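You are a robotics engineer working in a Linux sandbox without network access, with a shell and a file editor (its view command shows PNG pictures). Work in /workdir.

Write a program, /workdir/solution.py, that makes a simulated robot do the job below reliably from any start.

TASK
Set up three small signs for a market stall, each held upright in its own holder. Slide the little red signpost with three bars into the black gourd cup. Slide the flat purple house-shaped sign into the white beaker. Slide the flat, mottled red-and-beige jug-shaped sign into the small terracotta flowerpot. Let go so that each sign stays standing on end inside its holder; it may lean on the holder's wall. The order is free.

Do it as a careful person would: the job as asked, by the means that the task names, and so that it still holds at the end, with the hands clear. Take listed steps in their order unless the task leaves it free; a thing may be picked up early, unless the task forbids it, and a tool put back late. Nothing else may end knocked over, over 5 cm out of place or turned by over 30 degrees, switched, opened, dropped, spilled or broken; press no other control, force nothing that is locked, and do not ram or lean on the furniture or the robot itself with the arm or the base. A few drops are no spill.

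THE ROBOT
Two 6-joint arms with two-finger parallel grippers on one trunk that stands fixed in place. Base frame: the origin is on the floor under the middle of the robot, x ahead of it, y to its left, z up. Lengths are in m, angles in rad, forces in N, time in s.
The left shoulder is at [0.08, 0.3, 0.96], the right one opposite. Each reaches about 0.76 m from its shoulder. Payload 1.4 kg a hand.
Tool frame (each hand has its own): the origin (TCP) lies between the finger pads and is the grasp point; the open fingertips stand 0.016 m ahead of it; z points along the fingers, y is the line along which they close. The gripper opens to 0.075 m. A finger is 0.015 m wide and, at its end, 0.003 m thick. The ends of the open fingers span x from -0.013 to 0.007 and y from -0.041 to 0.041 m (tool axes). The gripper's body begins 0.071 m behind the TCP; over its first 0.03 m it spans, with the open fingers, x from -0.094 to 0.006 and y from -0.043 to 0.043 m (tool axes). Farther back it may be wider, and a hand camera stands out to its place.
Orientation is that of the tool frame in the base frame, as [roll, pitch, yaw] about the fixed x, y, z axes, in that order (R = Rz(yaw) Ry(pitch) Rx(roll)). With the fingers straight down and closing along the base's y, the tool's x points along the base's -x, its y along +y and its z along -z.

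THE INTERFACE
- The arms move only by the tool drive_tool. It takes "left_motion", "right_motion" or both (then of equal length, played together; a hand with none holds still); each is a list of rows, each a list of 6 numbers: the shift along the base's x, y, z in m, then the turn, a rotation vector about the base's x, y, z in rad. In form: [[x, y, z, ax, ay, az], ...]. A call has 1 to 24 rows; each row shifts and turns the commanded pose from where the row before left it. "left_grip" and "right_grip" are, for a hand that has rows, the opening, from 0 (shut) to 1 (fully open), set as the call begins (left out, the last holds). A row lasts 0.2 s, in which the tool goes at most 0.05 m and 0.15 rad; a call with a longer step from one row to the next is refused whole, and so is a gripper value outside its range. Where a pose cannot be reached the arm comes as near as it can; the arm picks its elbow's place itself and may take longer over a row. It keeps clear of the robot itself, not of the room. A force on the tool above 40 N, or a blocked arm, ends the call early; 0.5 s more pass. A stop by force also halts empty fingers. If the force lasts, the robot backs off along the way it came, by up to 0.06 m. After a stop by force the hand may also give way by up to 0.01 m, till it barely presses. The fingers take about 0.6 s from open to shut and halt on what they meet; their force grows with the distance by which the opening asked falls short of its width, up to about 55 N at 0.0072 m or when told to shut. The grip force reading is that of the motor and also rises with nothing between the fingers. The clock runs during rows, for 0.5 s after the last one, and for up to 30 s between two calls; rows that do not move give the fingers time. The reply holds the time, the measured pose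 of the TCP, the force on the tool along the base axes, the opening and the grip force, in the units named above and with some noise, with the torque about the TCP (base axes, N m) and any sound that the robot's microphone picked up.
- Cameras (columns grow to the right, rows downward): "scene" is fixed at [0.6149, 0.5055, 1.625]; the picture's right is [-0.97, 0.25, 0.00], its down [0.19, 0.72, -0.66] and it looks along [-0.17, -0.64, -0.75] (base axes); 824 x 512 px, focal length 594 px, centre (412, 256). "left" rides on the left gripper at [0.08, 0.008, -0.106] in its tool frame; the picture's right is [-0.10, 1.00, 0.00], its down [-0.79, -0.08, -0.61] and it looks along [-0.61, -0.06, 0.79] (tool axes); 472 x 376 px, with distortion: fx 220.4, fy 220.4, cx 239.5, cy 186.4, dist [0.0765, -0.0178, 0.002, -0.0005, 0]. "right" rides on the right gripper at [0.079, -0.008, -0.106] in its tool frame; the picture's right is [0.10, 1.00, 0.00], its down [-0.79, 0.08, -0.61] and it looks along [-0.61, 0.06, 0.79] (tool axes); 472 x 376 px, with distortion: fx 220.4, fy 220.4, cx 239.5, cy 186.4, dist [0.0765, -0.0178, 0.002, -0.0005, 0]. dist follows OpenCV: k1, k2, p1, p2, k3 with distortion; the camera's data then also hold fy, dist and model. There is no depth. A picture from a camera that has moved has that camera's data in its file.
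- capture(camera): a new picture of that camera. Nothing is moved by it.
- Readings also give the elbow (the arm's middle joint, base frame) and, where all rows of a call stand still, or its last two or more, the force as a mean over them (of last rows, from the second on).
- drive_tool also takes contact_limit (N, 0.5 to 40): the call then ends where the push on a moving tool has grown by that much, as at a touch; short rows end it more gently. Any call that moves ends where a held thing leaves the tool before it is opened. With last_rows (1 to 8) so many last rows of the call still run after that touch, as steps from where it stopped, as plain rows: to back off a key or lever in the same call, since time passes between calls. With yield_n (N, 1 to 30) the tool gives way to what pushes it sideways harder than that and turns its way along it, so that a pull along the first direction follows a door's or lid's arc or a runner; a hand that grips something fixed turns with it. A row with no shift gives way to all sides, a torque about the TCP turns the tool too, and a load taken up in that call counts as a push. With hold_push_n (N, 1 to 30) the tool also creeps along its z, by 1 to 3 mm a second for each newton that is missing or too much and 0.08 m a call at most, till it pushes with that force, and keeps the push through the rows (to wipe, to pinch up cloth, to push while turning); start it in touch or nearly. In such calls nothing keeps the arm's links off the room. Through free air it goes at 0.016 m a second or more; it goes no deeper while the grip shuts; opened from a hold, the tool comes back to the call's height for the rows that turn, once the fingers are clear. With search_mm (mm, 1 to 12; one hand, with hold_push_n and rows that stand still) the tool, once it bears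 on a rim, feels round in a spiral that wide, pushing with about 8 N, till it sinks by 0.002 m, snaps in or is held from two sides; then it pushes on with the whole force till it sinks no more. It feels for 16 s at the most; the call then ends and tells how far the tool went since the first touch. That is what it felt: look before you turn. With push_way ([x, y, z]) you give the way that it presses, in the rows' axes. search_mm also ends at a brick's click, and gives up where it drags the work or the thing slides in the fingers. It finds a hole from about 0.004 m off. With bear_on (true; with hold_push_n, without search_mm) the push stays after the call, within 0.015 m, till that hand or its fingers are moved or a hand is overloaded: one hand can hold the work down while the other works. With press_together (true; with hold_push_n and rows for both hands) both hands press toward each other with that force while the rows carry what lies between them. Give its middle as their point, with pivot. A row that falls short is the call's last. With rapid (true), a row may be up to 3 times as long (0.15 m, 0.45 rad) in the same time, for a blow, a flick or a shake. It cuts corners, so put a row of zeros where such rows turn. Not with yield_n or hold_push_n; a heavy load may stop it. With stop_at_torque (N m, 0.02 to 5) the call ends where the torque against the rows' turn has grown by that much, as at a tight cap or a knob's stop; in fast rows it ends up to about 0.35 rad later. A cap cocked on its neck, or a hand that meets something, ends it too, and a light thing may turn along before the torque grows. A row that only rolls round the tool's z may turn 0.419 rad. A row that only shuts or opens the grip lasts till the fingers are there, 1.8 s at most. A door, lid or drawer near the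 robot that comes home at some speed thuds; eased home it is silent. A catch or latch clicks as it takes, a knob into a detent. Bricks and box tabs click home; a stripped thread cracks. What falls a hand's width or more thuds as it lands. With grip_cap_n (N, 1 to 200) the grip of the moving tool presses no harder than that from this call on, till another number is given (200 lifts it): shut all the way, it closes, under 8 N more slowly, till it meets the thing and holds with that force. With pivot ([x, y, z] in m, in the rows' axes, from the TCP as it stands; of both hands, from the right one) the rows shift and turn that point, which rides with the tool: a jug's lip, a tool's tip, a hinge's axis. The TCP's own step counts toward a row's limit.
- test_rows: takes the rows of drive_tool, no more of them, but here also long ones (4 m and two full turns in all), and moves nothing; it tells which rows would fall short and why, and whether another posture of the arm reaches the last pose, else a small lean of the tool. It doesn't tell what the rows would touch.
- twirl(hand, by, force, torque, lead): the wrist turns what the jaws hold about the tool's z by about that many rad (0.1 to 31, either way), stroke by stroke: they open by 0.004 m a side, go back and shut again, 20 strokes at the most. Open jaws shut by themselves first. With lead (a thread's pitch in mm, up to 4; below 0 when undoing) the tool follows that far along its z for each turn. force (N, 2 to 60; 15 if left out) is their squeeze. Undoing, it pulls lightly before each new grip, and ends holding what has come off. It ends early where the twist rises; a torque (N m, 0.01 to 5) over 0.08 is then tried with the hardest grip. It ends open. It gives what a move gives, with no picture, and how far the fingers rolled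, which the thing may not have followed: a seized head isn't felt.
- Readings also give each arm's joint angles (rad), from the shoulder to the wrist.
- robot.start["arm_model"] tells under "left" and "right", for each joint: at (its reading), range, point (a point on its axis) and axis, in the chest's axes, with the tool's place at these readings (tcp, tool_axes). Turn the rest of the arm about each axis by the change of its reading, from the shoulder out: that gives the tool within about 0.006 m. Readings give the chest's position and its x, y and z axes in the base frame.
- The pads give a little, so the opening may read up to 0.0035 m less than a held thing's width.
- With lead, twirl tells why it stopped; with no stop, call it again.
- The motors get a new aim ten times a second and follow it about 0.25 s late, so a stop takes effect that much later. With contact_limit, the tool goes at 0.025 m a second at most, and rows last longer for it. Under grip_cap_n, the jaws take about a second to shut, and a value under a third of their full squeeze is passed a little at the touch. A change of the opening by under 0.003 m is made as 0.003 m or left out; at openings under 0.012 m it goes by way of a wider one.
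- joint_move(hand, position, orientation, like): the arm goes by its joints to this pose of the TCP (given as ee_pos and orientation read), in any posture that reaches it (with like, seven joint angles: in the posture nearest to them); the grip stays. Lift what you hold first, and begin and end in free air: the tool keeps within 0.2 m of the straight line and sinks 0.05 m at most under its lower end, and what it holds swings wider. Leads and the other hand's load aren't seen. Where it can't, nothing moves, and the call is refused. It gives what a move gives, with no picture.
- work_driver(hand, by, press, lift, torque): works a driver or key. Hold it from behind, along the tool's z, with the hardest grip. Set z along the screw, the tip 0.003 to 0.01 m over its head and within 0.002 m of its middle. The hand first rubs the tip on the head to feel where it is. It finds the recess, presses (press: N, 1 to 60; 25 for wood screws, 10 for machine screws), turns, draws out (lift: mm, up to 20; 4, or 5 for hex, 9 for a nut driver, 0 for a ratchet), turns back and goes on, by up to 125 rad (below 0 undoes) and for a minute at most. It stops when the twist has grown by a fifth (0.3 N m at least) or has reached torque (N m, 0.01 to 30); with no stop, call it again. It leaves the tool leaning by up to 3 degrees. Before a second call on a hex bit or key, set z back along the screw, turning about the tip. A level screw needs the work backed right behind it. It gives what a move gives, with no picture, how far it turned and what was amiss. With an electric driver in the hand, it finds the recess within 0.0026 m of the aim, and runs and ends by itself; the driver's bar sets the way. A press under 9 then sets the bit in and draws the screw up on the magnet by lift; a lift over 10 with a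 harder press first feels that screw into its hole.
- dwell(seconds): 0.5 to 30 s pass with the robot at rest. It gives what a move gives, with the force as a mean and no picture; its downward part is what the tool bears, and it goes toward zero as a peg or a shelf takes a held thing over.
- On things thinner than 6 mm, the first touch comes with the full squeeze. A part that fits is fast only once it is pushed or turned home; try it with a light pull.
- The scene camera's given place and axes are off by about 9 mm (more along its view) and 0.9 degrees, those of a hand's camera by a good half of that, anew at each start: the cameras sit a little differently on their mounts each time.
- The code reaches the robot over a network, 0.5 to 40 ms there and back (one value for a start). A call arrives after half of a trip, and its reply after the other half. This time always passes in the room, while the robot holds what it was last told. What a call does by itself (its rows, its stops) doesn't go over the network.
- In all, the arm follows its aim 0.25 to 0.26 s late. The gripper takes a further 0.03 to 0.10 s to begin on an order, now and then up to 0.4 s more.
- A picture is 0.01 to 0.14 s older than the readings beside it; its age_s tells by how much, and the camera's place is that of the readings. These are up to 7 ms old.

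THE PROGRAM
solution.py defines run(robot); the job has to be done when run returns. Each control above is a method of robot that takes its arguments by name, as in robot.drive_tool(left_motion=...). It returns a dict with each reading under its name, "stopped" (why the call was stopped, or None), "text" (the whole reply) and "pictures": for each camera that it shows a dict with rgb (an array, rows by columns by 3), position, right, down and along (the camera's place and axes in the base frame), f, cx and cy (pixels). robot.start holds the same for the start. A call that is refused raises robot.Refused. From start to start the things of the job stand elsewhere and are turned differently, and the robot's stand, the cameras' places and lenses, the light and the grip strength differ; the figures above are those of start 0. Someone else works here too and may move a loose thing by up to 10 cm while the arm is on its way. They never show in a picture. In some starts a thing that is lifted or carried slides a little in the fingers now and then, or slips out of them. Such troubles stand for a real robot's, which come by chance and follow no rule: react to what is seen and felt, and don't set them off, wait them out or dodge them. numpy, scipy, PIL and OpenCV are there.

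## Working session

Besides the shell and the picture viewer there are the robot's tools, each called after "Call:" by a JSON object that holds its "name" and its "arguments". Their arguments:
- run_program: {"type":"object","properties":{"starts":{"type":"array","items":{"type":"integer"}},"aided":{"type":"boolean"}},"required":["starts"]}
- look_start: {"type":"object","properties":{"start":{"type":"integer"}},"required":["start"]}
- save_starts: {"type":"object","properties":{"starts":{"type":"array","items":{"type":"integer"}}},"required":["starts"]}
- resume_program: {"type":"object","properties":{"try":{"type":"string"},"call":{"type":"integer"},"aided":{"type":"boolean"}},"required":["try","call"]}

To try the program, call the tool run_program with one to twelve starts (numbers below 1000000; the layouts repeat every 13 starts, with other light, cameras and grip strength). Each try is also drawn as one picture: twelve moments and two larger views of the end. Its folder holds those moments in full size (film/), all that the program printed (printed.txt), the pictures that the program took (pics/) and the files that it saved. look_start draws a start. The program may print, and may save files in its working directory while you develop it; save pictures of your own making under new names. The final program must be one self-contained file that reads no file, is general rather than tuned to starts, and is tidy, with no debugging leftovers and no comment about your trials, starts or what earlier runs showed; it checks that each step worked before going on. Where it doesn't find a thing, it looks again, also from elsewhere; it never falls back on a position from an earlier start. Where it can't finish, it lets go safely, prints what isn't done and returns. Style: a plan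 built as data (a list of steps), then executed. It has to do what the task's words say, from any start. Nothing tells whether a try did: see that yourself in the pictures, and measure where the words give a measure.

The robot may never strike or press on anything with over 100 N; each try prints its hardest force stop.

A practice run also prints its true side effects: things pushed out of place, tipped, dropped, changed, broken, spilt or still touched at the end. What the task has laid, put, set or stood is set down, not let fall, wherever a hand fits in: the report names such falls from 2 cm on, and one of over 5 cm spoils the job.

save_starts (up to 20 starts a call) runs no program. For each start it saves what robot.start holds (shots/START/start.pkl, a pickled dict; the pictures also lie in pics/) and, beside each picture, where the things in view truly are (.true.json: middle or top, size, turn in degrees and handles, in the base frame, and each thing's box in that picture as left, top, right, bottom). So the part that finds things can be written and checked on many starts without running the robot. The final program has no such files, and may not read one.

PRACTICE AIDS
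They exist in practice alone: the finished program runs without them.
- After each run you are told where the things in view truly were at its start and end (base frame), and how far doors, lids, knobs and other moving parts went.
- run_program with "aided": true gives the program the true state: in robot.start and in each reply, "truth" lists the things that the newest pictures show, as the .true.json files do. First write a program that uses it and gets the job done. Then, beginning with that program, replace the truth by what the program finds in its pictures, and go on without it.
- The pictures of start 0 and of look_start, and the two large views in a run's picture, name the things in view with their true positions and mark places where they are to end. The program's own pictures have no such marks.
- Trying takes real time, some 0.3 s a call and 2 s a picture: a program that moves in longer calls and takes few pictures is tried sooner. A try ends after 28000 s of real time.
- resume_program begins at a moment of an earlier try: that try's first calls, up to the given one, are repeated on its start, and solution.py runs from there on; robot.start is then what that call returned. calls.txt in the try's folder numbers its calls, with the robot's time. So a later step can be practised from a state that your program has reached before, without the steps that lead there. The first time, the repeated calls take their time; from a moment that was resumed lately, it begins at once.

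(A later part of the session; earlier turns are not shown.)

```bash
cd /workdir; ls; wc -l src/*; cat build.sh; cat src/1_shapes.py
```

```text
__pycache__
build.sh
dev
pics
runs
shots
solution.py
src
start0
v
  294 src/1_shapes.py
  125 src/2_arm.py
  481 src/3_vision.py
  404 src/4_plan.py
  118 src/5_rig.py
  289 src/6_job.py
 1711 total
#!/bin/bash
cd /workdir; cat src/[0-9]_*.py > solution.py; [ "$1" = dev ] && cat dev/hooks.py >> solution.py; python3 -m py_compile solution.py && wc -l solution.py
"""Stand three flat signs upright in their holders.

A sign is pinched off the table by its edges and passed between the hands until
the hand that reaches its holder has it by the faces, at the top. That hand lowers
it into the holder while the other one watches from the side. One Kalman filter,
fed with outlines fitted to the pictures, keeps the places of the things together
with the errors of the arms' readings and of the cameras' mounts.
"""
import itertools
from collections import namedtuple
from contextlib import suppress
from functools import partial

import cv2
import numpy as np
from scipy.spatial import ConvexHull
from scipy.spatial.transform import Rotation

MM = 0.001
DEG = np.pi / 180
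X, Y, Z = np.eye(3)
HANDS = ("left", "right")
OTHER = {"left": "right", "right": "left"}
TABLE = 0.86
THICKNESS = 7 * MM
FULL_OPENING = 75 * MM


class Trouble(Exception):
    """A step cannot go on as it was planned."""


# ---------------------------------------------------------------- geometry

def turn(vector):
    return cv2.Rodrigues(np.asarray(vector, float))[0]


def pose(rotation=np.eye(3), position=(0, 0, 0)):
    frame = np.eye(4)
    frame[:3, :3], frame[:3, 3] = rotation, position
    return frame


def shift(vector):
    return pose(position=vector)


def nudge(step):
    return pose(turn(step[3:]), step[:3])


def step_of(frame):
    return np.r_[frame[:3, 3], Rotation.from_matrix(frame[:3, :3]).as_rotvec()]


def base_step(start, end):
    """Shift and turn, along the base axes, that lead from one pose to another."""
    return step_of(pose(end[:3, :3] @ start[:3, :3].T, end[:3, 3] - start[:3, 3]))


def apply(frame, points):
    return np.asarray(points) @ frame[:3, :3].T + frame[:3, 3]


def unit(vectors):
    return vectors / np.maximum(np.linalg.norm(vectors, axis=-1, keepdims=True), 1e-12)


def heading(angle):
    angle = np.asarray(angle, float)
    return np.stack([np.cos(angle), np.sin(angle), 0 * angle], -1)


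def box(xs, ys, zs):
    return np.array(list(itertools.product(xs, ys, zs)), float)


def between(start, end, spacing):
    """Evenly spread points on a segment, without its ends."""
    count = max(1, int(np.linalg.norm(end - start) / spacing))
    return start + (end - start) * ((np.arange(count) + 0.5) / count)[:, None]


inverse = np.linalg.inv
CUBE = box((-1, 1), (-1, 1), (-1, 1))
BALL = unit(np.delete(box((-1, 0, 1), (-1, 0, 1), (-1, 0, 1)), 13, axis=0))


class Convex:
    """A convex solid, for tests of clearance and of sight."""

    def __init__(self, corners, spacing=14 * MM):
        hull = ConvexHull(corners)
        normals = np.vstack([hull.equations[:, :3], BALL])
        self.normals = unit(np.unique(normals.round(2), axis=0))
        self.offsets = (corners @ self.normals.T).max(0)
        self.centre = (corners.min(0) + corners.max(0)) / 2
        self.radius = np.linalg.norm(corners - self.centre, axis=1).max()
        ribs = {tuple(sorted(pair)) for face in hull.simplices
                for pair in itertools.combinations(face, 2)}
        points = np.vstack([corners[hull.vertices]] + [
            between(corners[a], corners[b], spacing) for a, b in sorted(ribs)])
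        _, kept = np.unique((points / spacing).round(), axis=0, return_index=True)
        self.points = np.unique(np.vstack([corners[hull.vertices], points[kept]]), axis=0)

    def distance(self, points):
        return (points @ self.normals.T - self.offsets).max(-1)

    def hides(self, points, eye, grown=0.0):
        """Which points cannot be seen from the eye because of this solid."""
        room = self.offsets + grown - points @ self.normals.T
        rate = (eye - points) @ self.normals.T
        crossing = room / np.where(np.abs(rate) < 1e-9, 1e-9, rate)
        enters = np.where(rate < 0, crossing, 0).max(1).clip(0)
        leaves = np.where(rate >= 0, crossing, 1).min(1).clip(None, 1)
        return enters < leaves


def placed(frame, solids):
    """A body is a list of (solid, pose) pairs."""
    return [(solid, frame) for solid in solids]


def cloud(body):
    return np.vstack([apply(frame, solid.points) for solid, frame in body])


def clearance(points, body, enough=0.06):
    """The least distance from the points to the body, up to what is enough."""
    for solid, frame in body:
        local = (points - frame[:3, 3]) @ frame[:3, :3]
        near = ((local - solid.centre) ** 2).sum(1) < (solid.radius + max(enough, 0)) ** 2
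        if near.any():
            enough = min(enough, solid.distance(local[near]).min())
    return enough


# ---------------------------------------------------------------- the things

Colour = namedtuple("Colour", "mean spread")
Outline = namedtuple("Outline", "points tangents weights skin")


def colour(mean, spread):
    """A normal law over log(red/green), log(blue/green) and log brightness."""
    return Colour(np.array(mean, np.float32), np.array(spread, np.float32))


def outline(pieces, skin):
    """Joins (points, tangent, weight) pieces; skin points show the thing's colour."""
    return Outline(np.vstack([p for p, _, _ in pieces]),
                   np.vstack([np.broadcast_to(t, p.shape) for p, t, _ in pieces]),
                   np.concatenate([np.broadcast_to(w, len(p)) for p, _, w in pieces]), skin)


class Sign:
    """A flat, symmetric plate: x across, y from foot to top, z through its faces.

    Each part is given by the right half of its rim in mm, from below. The edge
    holds are (height, width) pairs; the face holds are (x, y) points. A sign on a
    stem looks much the same turned end for end about its board: that is its twin.
    """
    model_error = 0.2 * MM
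    level = TABLE + THICKNESS / 2

    def __init__(self, name, paint, parts, edge_holds, top_holds, low_holds, stem=None):
        self.name, self.paint = name, paint
        self.length = max(y for part in parts for _, y in part) * MM
        self.half_width = max(x for part in parts for x, _ in part) * MM
        self.foot = -Y * self.length / 2
        self.rims = [self._rim(part) for part in parts]
        self.solids = [Convex(np.vstack([rim + Z * THICKNESS / 2, rim - Z * THICKNESS / 2]), 9 * MM)
                       for rim in self.rims]
        self.points = cloud(placed(np.eye(4), self.solids))
        self.edge_holds = [(self._spot(0, y), width * MM) for y, width in edge_holds]
        self.top_holds = [self._spot(*hold) for hold in top_holds]
        self.low_holds = [self._spot(*hold) for hold in low_holds]
        grid = box(np.arange(-42, 43, 6), np.arange(-57, 58, 4), [0]) * MM
        depth = np.array([solid.distance(grid) for solid in self.solids])
        painted = np.delete(depth, [] if stem is None else stem, axis=0)
        self.inner = grid[painted.min(0) < -2 * MM]
        self.twin = None
        if stem is not None:
            board = np.vstack(np.delete(self.rims, stem, axis=0))
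            self.twin, self.board_edge = pose(turn(Z * np.pi), 2 * board.mean(0)), board[:, 1].min() - MM
        self.surround = grid[(depth.min(0) > 4 * MM) & (depth.min(0) < 11 * MM)]
        self.edges = [(between(a, b, 2.5 * MM), unit(b - a)) for rim in self.rims
                      for a, b in zip(rim, np.roll(rim, -1, 0))]
        self.edges = [(points[self._free(points + np.cross(way, Z) * MM)], way)
                      for points, way in self.edges]

    def _spot(self, x, y):
        return np.array([x, y, 0]) * MM + self.foot

    def _rim(self, half):
        return np.array([self._spot(x, y) for x, y in half]
                        + [self._spot(-x, y) for x, y in half[::-1] if x])

    def _free(self, points):
        return np.min([solid.distance(points) for solid in self.solids], axis=0) > 0

    def upright(self, foot, yaw, lean=0.0):
        rotation = turn(Z * yaw) @ turn(X * lean) @ np.c_[X, Z, -Y]
        return pose(rotation, foot - rotation @ self.foot)

    def outline(self, eye, focal):
        pixel = np.linalg.norm(eye) / focal
        face = Z * np.copysign(THICKNESS / 2, eye[2])
        edge_on = abs(unit(eye)[2]) < 0.2
        pieces, skin = [], [] if edge_on else [self.inner + face]
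        for points, way in self.edges:
            if not len(points):
                continue
            sight = unit(eye - points.mean(0))
            flank = sight @ np.cross(way, Z)
            if flank * THICKNESS > 2.5 * pixel:
                pieces += [(points + face, way, 0.7), (points - face, way, 0.7)]
                skin += [points] if edge_on else []
            elif not edge_on:
                inward = 0.5 if flank > 0 else 0.0
                pieces.append((points + face * (1 - inward), way, 1 - inward))
        if edge_on:
            pieces += [(np.vstack(self.rims) + Z * z, Z, 2.0) for z in (-1.5 * MM, 0, 1.5 * MM)]
        return outline(pieces, np.vstack(skin or [self.inner]))


class Holder:
    """A round vessel with its origin on the table, under the middle of its mouth.

    The wall is a list of (radius, height) pairs in mm. The mouth is the inner radius
    at the rim, the seat the height at which its sign's foot comes to rest, and the
    collar the (radius, height) of a visible ring below the rim.
    """
    model_error = 0.8 * MM
    level, twin = TABLE, None

    def __init__(self, name, paint, wall, mouth, seat, collar=None, wall_trust=1.0):
        self.name, self.paint, self.wall_trust = name, paint, wall_trust
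        self.wall = np.array(wall) * MM
        self.radius, self.height = self.wall[-1]
        self.mouth, self.seat = mouth * MM, seat * MM
        self.collar = collar and np.array(collar) * MM
        ring = heading(np.arange(16) * np.pi / 8)
        self.solids = [Convex(np.vstack([r * ring + z * Z for r, z in self.wall]), 20 * MM)]

    def girth(self, heights):
        return np.interp(heights, self.wall[:, 1], self.wall[:, 0])

    def outline(self, eye, focal):
        angles = np.arange(-np.pi, np.pi, np.pi / 40)
        facing = np.arctan2(eye[1], eye[0])
        ring, round_ = heading(facing + angles), heading(facing + angles + np.pi / 2)
        front = np.abs(angles) < 65 * DEG
        lip = np.where(np.abs(angles) < 80 * DEG, self.mouth, self.radius)
        pieces = [(ring * lip[:, None] + Z * self.height, round_, 1.0)]
        if self.collar is not None:
            pieces.append((ring[front] * self.collar[0] + Z * self.collar[1], round_[front], 0.5))
        for (r0, z0), (r1, z1) in zip(self.wall, self.wall[1:]):
            r, z = between(np.array([r0, z0]), np.array([r1, z1]), 3 * MM).T
            slope = (r1 - r0) / (z1 - z0)
            grazing = (r + slope * (eye[2] - z)) / np.hypot(eye[0], eye[1])
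            seen = np.abs(grazing) < 0.8
            trust = 1.0 if z1 == self.height else self.wall_trust
            for side in (-1, 1):
                out = heading(facing + side * np.arccos(grazing[seen]))
                pieces.append((out * r[seen, None] + Z * z[seen, None], unit(out * slope + Z), trust))
        skin = [ring[front][::4] * self.girth(z) + Z * z for z in np.arange(15, 72, 8) * MM]
        return outline(pieces, np.vstack(skin))


WOOD = colour((0.20, -0.25, 4.25), (0.07, 0.07, 0.40))
SIGNPOST = Sign("red signpost", colour((0.74, -0.20, 4.25), (0.19, 0.12, 0.45)),
                [[(26, y), (26, y + 14)] for y in (34, 54, 74)] + [[(3.5, 0), (3.5, 90)]],
                edge_holds=[(41, 52), (61, 52), (81, 52)], top_holds=[(0, 80), (11, 82)],
                low_holds=[(0, 41), (12, 41), (-12, 41)], stem=3)
HOUSE = Sign("purple house sign", colour((0.32, 0.45, 4.40), (0.14, 0.20, 0.45)),
             [[(30, 0), (30, 55), (0, 85)]],
             edge_holds=[(16, 60), (30, 60), (44, 60)], top_holds=[(0, 70)],
             low_holds=[(0, 13), (14, 13), (-14, 13)])
JUG = Sign("jug sign", colour((0.38, -0.15, 4.65), (0.16, 0.07, 0.33)),
           [[(28, 0), (30, 25), (8, 55)], [(8, 55), (12, 75)]],
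           edge_holds=[(23, 60)], top_holds=[(0, 65)],
           low_holds=[(0, 12), (14, 12), (-14, 12)])
GOURD = Holder("black gourd cup", colour((0.24, -0.21, 3.45), (0.15, 0.20, 0.45)),
               [(22, 0), (34, 8), (41, 22), (42, 36), (40, 55), (35, 75), (34.5, 88)],
               mouth=33.5, seat=4, collar=(35, 75), wall_trust=0.25)
BEAKER = Holder("white beaker", colour((0.07, -0.13, 4.65), (0.08, 0.12, 0.48)),
                [(31, 0), (38, 8), (39.5, 20), (40, 80)], mouth=37, seat=5)
POT = Holder("terracotta flowerpot", colour((0.46, -0.30, 4.30), (0.10, 0.12, 0.50)),
             [(30, 0), (41, 61), (43.5, 63), (45, 80)], mouth=40, seat=25)
JOBS = {SIGNPOST: GOURD, HOUSE: BEAKER, JUG: POT}
THINGS = (*JOBS.values(), *JOBS)
```

```bash
cd /workdir; cat src/2_arm.py src/3_vision.py
```

```text
# ---------------------------------------------------------------- the arms

def finger(side):
    """A wedge-shaped finger with its pad in the plane y = 0, in the tool frame."""
    tip = box((6, -3), (0, 2), [16])
    knuckle = np.array([(6, 0, -7), (6, 6, -7), (-25, 0, -7), (-19, 6, -7)])
    root = box((7, -70), (3, 24), [-64])
    slider = box((7, -94), (-35, 24), (-64, -76))
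    return [Convex(corners * (MM, side * MM, MM), spacing * MM) for corners, spacing in
            ((np.vstack([tip, knuckle]), 7), (np.vstack([knuckle, root]), 14), (slider, 25))]


FINGERS = {side: finger(side) for side in (-1, 1)}
PALM = [Convex(corners * MM, 22 * MM) for corners in (
    box((7, -94), (-45, 45), (-71, -103)),
    box((-12, -76), (-32, 32), (-103, -190)),
    box((64, 96), (-24, 24), (-92, -124)),
    np.vstack([box([70], (-14, 14), (-102, -118)), box([-15], (-6, 6), (-126, -140))]))]


def hand_body(frame, opening):
    return placed(frame, PALM) + [part for side, solids in FINGERS.items() for part in
                                  placed(frame @ shift(Y * side * opening / 2), solids)]


class Fingers:
    """The outline of a hand's own open fingers, which tells how its camera is mounted."""
    model_error = 0.3 * MM
    paint = twin = None
    LINES = np.array([[(6.4, 1.3, 14.5), (6.6, 4.5, -3.5)], [(6.8, 5.1, -11), (7.1, 20.7, -49)],
                      [(-4.6, -0.7, 13.9), (-15, -0.6, 2.8)], [(-20.2, -0.4, -3.1), (-45.9, 0.9, -34.7)],
                      [(6.2, -1.4, 8), (6.6, 2.1, -52)]]) * MM

    def outline(self, eye, focal):
        lines = [line * (1, side, 1) + Y * side * FULL_OPENING / 2
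                 for line in self.LINES for side in (-1, 1)]
        return outline([(between(a, b, 1.5 * MM), unit(b - a), 1.0) for a, b in lines],
                       np.zeros((0, 3)))


OPEN_FINGERS = Fingers()


class Arm:
    """Forward and closed-form inverse kinematics of one six-joint arm."""
    JOINTS = [0, 1, 3, 4, 5, 6]
    WRIST_AXES = np.c_[-Z, Y, X]

    def __init__(self, start, hand):
        model, chest = start["arm_model"][hand], np.array(start["chest position"])
        self.at, self.limits, points, axes = (
            np.array(model[key], float)[self.JOINTS] for key in ("at", "range", "point", "axis"))
        self.points, self.axes = points + chest, unit(axes)
        self.rest = pose(Rotation.from_matrix(np.transpose(model["tool_axes"])).as_matrix(),
                         chest + model["tcp"])
        yaw_point, roll_point = self.points[4:]
        wrist = roll_point + self.axes[5] * ((yaw_point - roll_point) @ self.axes[5])
        self.wrist = apply(inverse(self.rest), wrist)
        ahead = np.cross(self.axes[1], Z)
        self.shoulder, elbow, pitch_point, centre = (
            (p - self.points[0]) @ ahead + 1j * p[2] for p in (*self.points[1:4], wrist))
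        self.upper, self.fore = elbow - self.shoulder, pitch_point - elbow
        _, self.swing, self.angles = (value[0] for value in self._wrist_of(self.rest[None]))
        self.neck = (centre - pitch_point) * np.exp(1j * self.angles[0])
        self.signs = np.sign([self.axes[0] @ Z, 1, 1, 1, self.axes[4] @ np.cross(
            self.rest[:3, 2], self.axes[3]), self.axes[5] @ self.rest[:3, 2]])
        self.links = [Convex(np.vstack([a + BALL * radius, b + BALL * radius]), 35 * MM)
                      for a, b, radius in ((*self.points[1:3], 0.05), (*self.points[2:4], 0.045),
                                           (*self.points[3:5], 0.048))]

    def _wrist_of(self, tools):
        centre = tools[:, :3, :3] @ self.wrist + tools[:, :3, 3]
        reach = centre - self.points[0]
        swing = np.arctan2(reach[:, 1], reach[:, 0])
        level = Rotation.from_rotvec(-swing[:, None] * Z).as_matrix() @ tools[:, :3, :3]
        m = level @ self.WRIST_AXES.T
        angles = np.c_[np.arctan2(-m[:, 2, 0], m[:, 0, 0]), np.arcsin(m[:, 1, 0].clip(-1, 1)),
                       np.arctan2(-m[:, 1, 2], m[:, 1, 1])]
        return np.hypot(reach[:, 0], reach[:, 1]) + 1j * centre[:, 2], swing, angles

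    def solve(self, tools):
        """Joint angles for a stack of tool poses, and how far (rad) they are from a limit."""
        centre, swing, angles = self._wrist_of(np.reshape(tools, (-1, 4, 4)))
        span = centre - self.neck * np.exp(-1j * angles[:, 0]) - self.shoulder
        a, b = abs(self.upper), abs(self.fore)
        stretch = (abs(span) ** 2 - a * a - b * b) / (2 * a * b)
        bend = np.arccos(stretch.clip(-1, 1))
        upper = np.angle(span) + np.angle(a + b * np.exp(1j * bend))
        upper_dip = np.angle(self.upper) - upper
        fore_dip = np.angle(self.fore) - upper + bend
        turns = angles - self.angles
        joints = self.at + self.signs * np.c_[swing - self.swing, upper_dip, fore_dip - upper_dip,
                                              turns[:, 0] - fore_dip, turns[:, 1:]]
        inside = np.minimum(joints - self.limits[:, 0], self.limits[:, 1] - joints)
        inside[:, 4] -= 0.15
        return joints, np.min([inside.min(1), 0.5 * bend - 0.15, 2.2 - bend], axis=0)

    def frames(self, joints):
        """How each link has moved from where the model describes it."""
        frames = [np.eye(4)]
        for point, axis, angle in zip(self.points, self.axes, joints - self.at):
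            rotation = turn(axis * angle)
            frames.append(frames[-1] @ pose(rotation, point - rotation @ point))
        return frames[1:]

    def tool(self, joints):
        return self.frames(joints)[-1] @ self.rest

    def body(self, joints, opening):
        frames = self.frames(joints)
        return list(zip(self.links, frames[1:4])) + hand_body(frames[-1] @ self.rest, opening)

    def loads(self, joints):
        """The torque of the links' weight on each joint, as a share of a typical one."""
        frames = self.frames(joints)
        pivots = np.array([apply(f, p) for f, p in zip(frames, self.points)])
        axes = np.array([f[:3, :3] @ a for f, a in zip(frames, self.axes)])
        palm = apply(frames[-1] @ self.rest, PALM[0].centre)
        middles = (pivots + np.vstack([pivots[1:], palm])) / 2
        middles[-1] = palm
        masses = np.array([0, 1.5, 1.0, 0.5, 0.4, 0.6])
        levers = np.array([masses[j:] @ (middles[j:] - pivots[j]) for j in range(6)])
        return (np.cross(levers, -Z) * axes).sum(1) / (1, 0.8, 0.6, 0.15, 0.06, 0.02)


# ---------------------------------------------------------------- pictures

# Edges and paint are the shares of a thing's outline and colour that a fit has found.
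Fit = namedtuple("Fit", "frame information pull edges paint stem")
SURE, FAIR = 0.75, 0.58


class View:
    """One picture, with maps of its edges and colours."""
    WAYS = 8

    def __init__(self, picture):
        self.focal = picture["f"]
        self.scale = np.array([picture["f"], picture.get("fy", picture["f"])])
        self.centre = np.array([picture["cx"], picture["cy"]]) - 0.5
        self.distortion = picture.get("dist", np.zeros(5))
        rgb = picture["rgb"].astype(np.float32)
        self.size = np.array(rgb.shape[1::-1])
        tone = cv2.GaussianBlur(16 * np.sqrt(rgb + 8), (0, 0), 0.6)
        mix = np.float32([(0.33, 0.33, 0.33), (1.0, -1.0, 0), (0.58, 0.58, -1.16)])
        self.tone = cv2.transform(tone, mix)
        logs = np.log(cv2.GaussianBlur(rgb, (0, 0), 0.8) + 6)
        self.hues = cv2.transform(logs, np.float32([(1, -1, 0), (0, -1, 1), (1 / 3,) * 3]))
        soft = cv2.GaussianBlur(self.tone, (0, 0), 0.8)
        gx, gy = cv2.Sobel(soft, -1, 1, 0) / 8, cv2.Sobel(soft, -1, 0, 1) / 8
        xx, xy, yy = (gx * gx).sum(2), (gx * gy).sum(2), (gy * gy).sum(2)
        slopes = [np.sqrt(np.abs(c * c * xx + 2 * c * s * xy + s * s * yy)) for c, s, _ in
                  heading(np.arange(self.WAYS) * np.pi / self.WAYS).astype(np.float32)]
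        self.edges = np.array([
            cv2.blur((across - slopes[k - self.WAYS // 2]).clip(0) / (across + 4), (2, 2))
            for k, across in enumerate(slopes)])
        self.paints = {}

    def project(self, points):
        """Pixels of points in the camera's frame; those out of its cone land far outside."""
        depth = points[..., 2]
        x, y = np.moveaxis(points[..., :2] / np.maximum(depth, 0.01)[..., None], -1, 0)
        k1, k2, p1, p2, k3 = self.distortion
        square = np.minimum(x * x + y * y, 2.5)
        bulge = 1 + square * (k1 + square * (k2 + square * k3))
        flat = np.stack([x * bulge + 2 * p1 * x * y + p2 * (square + 2 * x * x),
                         y * bulge + 2 * p2 * x * y + p1 * (square + 2 * y * y)], -1)
        return np.where((depth > 0.01)[..., None], flat * self.scale + self.centre, -1e4)

    def shows(self, pixels, border=4):
        return ((pixels > border) & (pixels < self.size - border)).all(-1)

    def cells(self, pixels):
        cells = (pixels + 0.5).astype(np.int32).clip(0, self.size - 1)
        return cells[..., 1], cells[..., 0]

    def edge_strength(self, pixels, normals):
        ways = np.round(np.arctan2(normals[..., 1], normals[..., 0]) / np.pi * self.WAYS).astype(int)
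        return self.edges[(ways % self.WAYS, *self.cells(pixels))]

    def likeness(self, paint):
        """For each pixel, from 0 to 1: has it this colour rather than the table's?"""
        if id(paint) not in self.paints:
            own, wood = (np.exp(-0.5 * (((self.hues - c.mean) / c.spread) ** 2).sum(2))
                         for c in (paint, WOOD))
            self.paints[id(paint)] = own / (own + wood * (paint is not WOOD) + 0.03)
        return self.paints[id(paint)]

    def linearise(self, frame, points):
        """Pixels of a thing's points, and their change with a nudge of the thing."""
        pixels = self.project(apply(frame, points))
        slopes = [(self.project(apply(frame @ nudge(step), points)) - pixels) / 1e-5
                  for step in np.eye(6) * 1e-5]
        return pixels, np.stack(slopes, -1)

    def nearest_edges(self, pixels, normals, blur):
        """Offset along each normal to the edge there, and a weight for its contrast."""
        steps = np.arange(-2 * blur - 2, 2 * blur + 2.1, 0.5)
        lines = pixels[:, None] + steps[:, None] * normals[:, None]
        sideways = (normals[:, ::-1] * (1, -1))[:, None]
        tones = sum(cv2.remap(self.tone, (lines + k * sideways).astype(np.float32), None,
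                              cv2.INTER_CUBIC, borderMode=cv2.BORDER_REPLICATE) for k in (-1, 0, 1))
        slope = np.linalg.norm(tones[:, 2:] - tones[:, :-2], axis=2) / 3
        before, here, after = slope[:, :-2], slope[:, 1:-1], slope[:, 2:]
        merit = ((here >= before) & (here > after)) * np.minimum(here, 25) * np.exp(
            -0.5 * (steps[2:-2] / blur) ** 2)
        best = np.arange(len(pixels)), merit.argmax(1)
        a, b, c = before[best], here[best], after[best]
        offsets = steps[2:-2][best[1]] + (0.25 * (a - c) / np.minimum(a - 2 * b + c, -1e-6)).clip(-1, 1)
        return offsets, (merit[best] > 0) * ((b - 2) / 6).clip(0, 1)


def visible_outline(view, thing, frame, blockers):
    """The part of a thing's outline that the view shows, and its share of the whole."""
    back = inverse(frame)
    whole = thing.outline(back[:3, 3], view.focal)
    points = np.vstack([whole.points, whole.skin])
    local = apply(frame, points)
    seen = view.shows(view.project(local))
    if isinstance(thing, Sign):
        for solid in thing.solids:
            seen &= ~solid.hides(points, back[:3, 3], -0.3 * MM)
    own = view.shows(view.project(local), -1e3) if not seen.any() else seen.copy()
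    for solid, place, mouth in blockers:
        inside, eye = apply(inverse(place), local), inverse(place)[:3, 3]
        hidden = solid.hides(inside, eye, 1.5 * MM)
        if mouth is not None:
            at_rim = inside + (eye - inside) * ((mouth[1] - inside[:, 2]) / (eye - inside)[:, 2])[:, None]
            within = np.hypot(inside[:, 0], inside[:, 1]) < mouth[0]
            hidden &= ~(within & (np.hypot(at_rim[:, 0], at_rim[:, 1]) < mouth[0] - 3 * MM))
            hidden &= inside[:, 2] < mouth[1]
        seen &= ~hidden
    count = len(whole.points)
    rim, skin = seen[:count], seen[count:]
    share = rim.sum() / max(own[:count].sum(), 0.5 * count)
    return Outline(whole.points[rim], whole.tangents[rim], whole.weights[rim], whole.skin[skin]), share


def image_normals(view, frame, points, tangents):
    along = view.project(apply(frame, points + 1e-4 * tangents)) - view.project(apply(frame, points))
    return unit(along)[..., ::-1] * (1, -1)


def coarse_match(view, thing, frame, doubt, shape):
    """Scans the poses that the doubt allows for the best match of edges and colour."""
    rim = Outline(*(part[::max(1, len(part) // 70)] for part in shape))
    count = len(rim.points)
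    pixels, slopes = view.linearise(frame, np.vstack([rim.points, rim.skin]))
    normals = image_normals(view, frame, rim.points, rim.tangents)
    root = np.linalg.cholesky(doubt)
    moves = slopes @ root
    slide = moves.mean(0)
    _, sizes, modes = np.linalg.svd((moves - slide).reshape(-1, 6), full_matrices=False)
    rungs = (sizes[:3] / np.sqrt(len(pixels)) * 1.2).round().clip(0, (7, 3, 1)).astype(int)
    spread = slide @ slide.T + 0.5 * np.eye(2)
    span = np.minimum(3.5 * np.sqrt(np.diag(spread)), 60)
    stride = max(1.0, np.sqrt(span.prod() / 350))
    slides = box(*(np.arange(-(s // stride), s // stride + 1) * stride for s in span), [0])[:, :2]
    rarity = (slides @ inverse(spread) * slides).sum(1)
    slides, rarity = slides[rarity < 14], rarity[rarity < 14]
    best_score, best_move = -np.inf, None
    for amounts in box(*(np.linspace(-2.4, 2.4, 2 * r + 1) if r else [0] for r in rungs)):
        bent = (moves - slide) @ (amounts @ modes[:3])
        tried = pixels + bent + slides[:, None]
        scores = view.edge_strength(tried[:, :count], normals) @ rim.weights / rim.weights.sum()
        if len(rim.skin):
            scores += 0.4 * view.likeness(thing.paint)[view.cells(tried[:, count:])].mean(1)
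        scores -= 0.005 * (rarity + amounts @ amounts)
        if scores.max() > best_score:
            best_score, best_move = scores.max(), bent + slides[scores.argmax()]
    moves = moves.reshape(-1, 6)
    return root @ np.linalg.solve(moves.T @ moves + 2 * np.eye(6), moves.T @ best_move.ravel())


def fit_outline(view, thing, expected, doubt, blockers, least_share=0.3):
    """Fits a thing's pose in the camera's frame. Gives None if too little of it is in sight."""
    shape, share = visible_outline(view, thing, expected, blockers)
    if share < least_share or len(shape.points) < 20:
        return None
    step, prior = coarse_match(view, thing, expected, doubt, shape), inverse(doubt)
    for index, blur in enumerate((2.5, 2.0, 2.0, 1.5, 1.5, 1.0, 1.0, 1.0)):
        frame = expected @ nudge(step)
        if index in (0, 3):
            shape, _ = visible_outline(view, thing, frame, blockers)
            if len(shape.points) < 15:
< truncated lines 287-305 >
...[:, 1] < thing.board_edge))
    return Fit(frame, information, prior @ step, np.average(found, weights=shape.weights), paint, stem)


def table_candidates(view, camera, thing, area, count=5):
    """The likeliest poses of a thing on the table, at a rough look."""
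    to_camera = inverse(camera)

    def share(paint, points):
        pixels = view.project(apply(to_camera, points))
        return (view.likeness(paint)[view.cells(pixels)] * view.shows(pixels, 0)).mean(-1)

    lying = isinstance(thing, Sign)
    spots = box(*(np.arange(low, high, 0.004) for low, high in zip(*area)), [thing.level])[:, None]
    core = box((-0.01, 0, 0.01), (-0.01, 0, 0.01), [0 if lying else thing.height / 2])
    ring = heading(np.arange(24) * np.pi / 12)
    spots = spots[share(thing.paint, spots + core) > 0.2]
    spots = spots[share(WOOD, spots + 0.065 * ring) > 0.2]
    if not len(spots):
        return []
    if lying:
        spots = spots[np.argsort(-share(thing.paint, spots + core))[:1500]]
        yaws = np.arange(36) * 10 * DEG
        scores = np.transpose([share(thing.paint, spots + thing.inner[::2] @ turn(Z * yaw).T) - 0.8 * share(
            thing.paint, spots + thing.surround[::2] @ turn(Z * yaw).T) for yaw in yaws])
    else:
        yaws = np.zeros(1)
        fraction, z, _ = box((-0.8, -0.4, 0, 0.4, 0.8), np.arange(10, 75, 10) * MM, [0]).T
        across = unit(np.cross(spots - camera[:3, 3], Z))
        wall = spots + across * (fraction * thing.girth(z))[:, None] + Z * z[:, None]
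        rim = spots + ring * (thing.radius + thing.mouth) / 2 + Z * thing.height
        edges = view.edge_strength(view.project(apply(to_camera, rim)),
                                   image_normals(view, to_camera, rim, np.cross(Z, ring)))
        scores = (edges.mean(1) + 0.5 * share(thing.paint, wall)
                  + 0.3 * share(WOOD, spots + 0.06 * ring) - 0.4)[:, None]
    found = []
    while len(found) < count and scores.max() > 0.15:
        spot, yaw = np.unravel_index(scores.argmax(), scores.shape)
        found.append(pose(turn(Z * yaws[yaw]), spots[spot, 0]))
        near = np.linalg.norm(spots[:, 0] - spots[spot, 0], axis=1) < 0.02
        scores[np.ix_(near, np.cos(yaws - yaws[yaw]) > 0.8)] = 0
    return found


# ---------------------------------------------------------------- what is known

def camera_pose(picture):
    axes = np.c_[picture["right"], picture["down"], picture["along"]]
    return pose(Rotation.from_matrix(axes).as_matrix(), picture["position"])


def read_pose(reply, hand):
    return pose(Rotation.from_euler("xyz", reply[hand + "_orientation"]).as_matrix(),
                reply[hand + "_ee_pos"])


def spread(shifts, turns):
    """A covariance of nudges from standard deviations in mm and degrees."""
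    return np.diag(np.r_[np.ones(3) * shifts * MM, np.ones(3) * turns * DEG] ** 2)


def picture_doubt(view, frame):
    """What no single picture can settle about a pose, since edges are found with some bias."""
    distance = np.linalg.norm(frame[:3, 3])
    pixel, sight = distance / view.focal, frame[:3, 3] @ frame[:3, :3] / distance
    share = 0.7 * pixel / 0.06
    doubt = spread(0.2 * pixel / MM, 1.5 * share / DEG)
    doubt[:3, :3] += np.outer(sight, sight) * (share * distance) ** 2
    return doubt


class World:
    """A Kalman filter over the things' poses and the errors of arms and cameras.

    A joint's true angle differs from its reading by an offset, by a give under load,
    by terms that go with the angle and by a rest that changes as the joint moves.
    """
    JOINT_DOUBT = np.outer((1.5, 1.0, 0.8, 0.8, 0.25), np.ones(6)).ravel() * DEG

    def __init__(self, start):
        self.arms = {hand: Arm(start, hand) for hand in HANDS}
        self.mounts = {name: camera_pose(picture) for name, picture in start["pictures"].items()}
        blocks = {"scene": spread((5.5, 5.5, 10), 0.8)}
        for hand in HANDS:
            self.mounts[hand] = inverse(read_pose(start, hand)) @ self.mounts[hand]
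            blocks[hand] = spread((3, 3, 5.5), 0.5)
            blocks[hand, "joints"] = np.diag(self.JOINT_DOUBT ** 2)
        blocks.update({thing: np.zeros((6, 6)) for thing in THINGS})
        ends = np.cumsum([len(block) for block in blocks.values()])
        self.slots = {key: slice(end - len(blocks[key]), end) for key, end in zip(blocks, ends)}
        self.state, self.doubt = np.zeros(ends[-1]), np.zeros((ends[-1], ends[-1]))
        for key, block in blocks.items():
            self.loosen(key, block)
        self.anchors, self.carrier = {}, {}
        self.joints, self.openings = {}, {}
        self.casts = {name: np.zeros((1, 3)) for name in self.mounts}
        self.read(start)

    def read(self, reply):
        for hand, arm in self.arms.items():
            joints = arm.solve(read_pose(reply, hand))[0][0]
            moved = np.abs(joints - self.joints.get(hand, joints))
            kept = np.exp(-(moved + 0.15 * moved.max()) / 0.5)
            rest = np.arange(len(self.state))[self.slots[hand, "joints"]][-6:]
            self.state[rest] *= kept
            self.doubt[rest] *= kept[:, None]
            self.doubt[:, rest] *= kept
            self.doubt[rest, rest] += (1 - kept ** 2) * self.JOINT_DOUBT[-6:] ** 2
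            self.joints[hand], self.openings[hand] = joints, reply[hand + "_gripper_width"]

    def loosen(self, key, doubt):
        self.doubt[self.slots[key], self.slots[key]] += doubt

    def put(self, thing, frame, doubt, carrier=None):
        """Starts a thing's estimate afresh, in the room or in a hand's frame."""
        slot = self.slots[thing]
        self.state[slot], self.doubt[slot], self.doubt[:, slot] = 0, 0, 0
        self.loosen(thing, doubt)
        self.anchors[thing], self.carrier[thing] = frame, carrier

    def grasp(self, sign, hand, pinched):
        """Moves a sign's estimate into the frame of the hand that has just pinched it.

        The pads centre the sign and lay its pinched axis along their line of closing.
        """
        local = inverse(self.tool(hand)) @ self.place(sign)
        axis = local[:3, :3] @ pinched
        local = pose(turn(np.cross(axis, Y) * np.sign(axis[1]))) @ local
        if pinched.any():
            local[1, 3] = 0
        self.put(sign, local, np.zeros((6, 6)), hand)
        self.loosen(sign, self.play(sign, 2, 2, firm=0.4 if pinched.any() else 1))

    def play(self, thing, shifts, turns, firm=0.1):
        """The doubt from a thing's sliding (mm) and turning (degrees) on the table or in a grip."""
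        if not self.carrier[thing]:
            return spread(shifts * (X + Y), turns * Z * isinstance(thing, Sign))
        local = self.local(thing)
        slopes = np.transpose([step_of(inverse(local) @ nudge(step) @ local) / 1e-5
                               for step in np.eye(6) * 1e-5])
        return slopes @ spread(shifts * (X + firm * Y + Z), turns * (firm * (X + Z) + Y)) @ slopes.T

    def unsettle(self, *things):
        for thing in things:
            self.loosen(thing, self.play(thing, 1.2, 1.5))

    def forget(self, thing):
        self.anchors.pop(thing, None)
        self.carrier.pop(thing, None)

    def joint_errors(self, hand, joints):
        arm = self.arms[hand]
        away = joints - arm.at
        terms = np.array([np.ones(6), arm.loads(joints) - arm.loads(arm.at), np.sin(away),
                          1 - np.cos(away), np.ones(6)])
        return (terms * self.state[self.slots[hand, "joints"]].reshape(-1, 6)).sum(0)

    def true_joints(self, hand):
        return self.joints[hand] + self.joint_errors(hand, self.joints[hand])

    def tool(self, hand):
        return self.arms[hand].tool(self.true_joints(hand))

    def camera(self, name):
        mount = self.mounts[name] @ nudge(self.state[self.slots[name]])
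        return self.tool(name) @ mount if name in HANDS else mount

    def local(self, thing):
        return self.anchors[thing] @ nudge(self.state[self.slots[thing]])

    def place(self, thing):
        hand = self.carrier[thing]
        return self.tool(hand) @ self.local(thing) if hand else self.local(thing)

    def held_by(self, hand):
        return next((thing for thing, carrier in self.carrier.items() if carrier == hand), None)

    def arm_body(self, hand):
        return self.arms[hand].body(self.true_joints(hand), self.openings[hand])

    def view(self, name, picture):
        """Prepares a picture, with the camera's colour cast, as the table shows it, taken out."""
        view = View(picture)
        spots = box(np.arange(0.44, 0.66, 0.015), np.arange(-0.35, 0.35, 0.015), [TABLE])
        pixels = view.project(apply(inverse(self.camera(name)), spots))
        casts = view.hues[view.cells(pixels[view.shows(pixels)])] - WOOD.mean
        self.casts[name] = np.vstack([self.casts[name], casts[(np.abs(casts) < 3 * WOOD.spread).all(1)]])
        view.hues -= np.median(self.casts[name], axis=0) * (1, 1, 0.5)
        return view

    def blockers(self, name, thing):
        """What may hide a thing from a camera, posed in that camera's frame."""
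        back = inverse(self.camera(name))
        parts = [(solid, back @ frame, None) for hand in HANDS for solid, frame in self.arm_body(hand)
                 if hand != name or solid not in PALM[2:]]
        for other in self.anchors:
            if other is not thing:
                mouth = (other.mouth, other.height) if isinstance(other, Holder) else None
                parts += [(solid, back @ self.place(other), mouth) for solid in other.solids]
        return parts

    def expect(self, name, thing):
        """A thing's pose in a camera's frame, and how each entry of the state nudges it."""
        own, keys = thing is OPEN_FINGERS, {name}
        if not own:
            keys |= {thing} | {(hand, "joints") for hand in HANDS
                               if (hand == name) != (hand == self.carrier[thing])}

        def relation():
            return inverse(self.camera(name)) @ (self.tool(name) if own else self.place(thing))

        frame, slopes = relation(), np.zeros((6, len(self.state)))
        back = inverse(frame)
        for key in keys:
            for index in range(self.slots[key].start, self.slots[key].stop):
                self.state[index] += 1e-5
                slopes[:, index] = step_of(back @ relation()) / 1e-5
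                self.state[index] -= 1e-5
        return frame, slopes

    def match(self, name, view, thing, play=0.0, variant=np.eye(4), least_share=0.3):
        expected, slopes = self.expect(name, thing)
        doubt = slopes @ self.doubt @ slopes.T + picture_doubt(view, expected) + play
        blockers = [] if thing is OPEN_FINGERS else self.blockers(name, thing)
        return fit_outline(view, thing, expected @ variant, doubt, blockers, least_share)

    def absorb(self, name, view, thing, fit):
        change = np.zeros(len(self.state))
        for _ in range(2):
            expected, slopes = self.expect(name, thing)
            doubt = slopes @ self.doubt @ slopes.T + picture_doubt(view, expected)
            gain = self.doubt @ slopes.T @ inverse(np.eye(6) + fit.information @ doubt)
            surprise = slopes @ change - step_of(inverse(fit.frame) @ expected)
            self.state -= change
            change = gain @ (fit.information @ surprise + fit.pull)
            self.state += change
        self.doubt -= gain @ fit.information @ slopes @ self.doubt
        self.doubt = (self.doubt + self.doubt.T) / 2

    def track(self, name, view, thing, least=FAIR):
        """True if the thing shows where it is expected, False if not, None if it is hidden."""
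        fit = self.match(name, view, thing)
        if fit is None:
            return None
        if fit.edges < least or fit.paint < 0.25:
            return False
        if thing.twin is not None and not self.carrier[thing]:
            twin = self.match(name, view, thing, self.play(thing, 2, 2), thing.twin)
            if twin and twin.edges > SURE and twin.stem > max(fit.stem, 0) + 4:
                self.settle(thing, self.place(thing) @ thing.twin)
                fit = twin
        self.absorb(name, view, thing, fit)
        return True

    def settle(self, thing, frame):
        """Starts afresh with a thing that rests on the table, roughly in this pose."""
        level = pose(turn(Z * np.arctan2(frame[1, 0], frame[0, 0])), (*frame[:2, 3], thing.level))
        self.put(thing, level, spread((60, 60, 0.2), (0.2, 0.2, 30 * isinstance(thing, Sign) + 0.1)))

    def search(self, name, view, thing, area, least=0.7):
        """Looks for a thing on the table, between two corners."""
        lying = isinstance(thing, Sign)
        frames = table_candidates(view, self.camera(name), thing, area)
        if thing.twin is not None:
            frames += [frame @ thing.twin for frame in frames]
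        blockers, back = self.blockers(name, thing), inverse(self.camera(name))
        others = [self.place(other) for other in self.anchors
                  if other is not thing and not self.carrier[other]]
        rough, found = spread((6, 6, 4), (1, 1, 8 * lying + 0.1)), []
        for frame in frames:
            if all(np.linalg.norm((other - frame)[:2, 3]) > 0.04 for other in others):
                fit = fit_outline(view, thing, back @ frame, rough, blockers, least_share=0.5)
                if fit and fit.edges > least and fit.paint > 0.3 + 0.2 * lying:
                    found.append((fit.edges * fit.paint + 0.02 * fit.stem, frame, fit))
        if found:
            _, frame, fit = max(found, key=lambda entry: entry[0])
            self.settle(thing, frame)
            self.absorb(name, view, thing, fit)
        return bool(found)

    def refind(self, name, view, thing):
        """Looks whether a thing that fits poorly has been moved, or has slid in the fingers."""
        fit = self.match(name, view, thing)
        least = max(SURE, fit.edges + 0.12 if fit else 0)
        if not self.carrier[thing]:
            return self.search(name, view, thing, self.place(thing)[:2, 3] + [[-0.13], [0.13]], least)
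        play = self.play(thing, 6, 10)
        fit = self.match(name, view, thing, play, least_share=0.55)
        if not fit or fit.edges < least or abs(unit(inverse(fit.frame)[:3, 3])[2]) < 0.35:
            return False
        self.loosen(thing, play)
        self.absorb(name, view, thing, fit)
        return True

    def shows_standing(self, name, view, sign, yaws):
        """Whether a picture shows a sign on end in its holder, turned by one of these angles."""
        holder, back = JOBS[sign], inverse(self.camera(name))
        foot, blockers = apply(self.place(holder), Z * holder.seat), self.blockers(name, sign)
        fits = (fit_outline(view, sign, back @ sign.upright(foot, yaw, lean * DEG), spread(4, 6),
                            blockers, least_share=0.1)
                for yaw in yaws for lean in (0, -12, 12, -24, 24))
        return any(fit and fit.edges > 0.7 and fit.paint > 0.4 for fit in fits)
```

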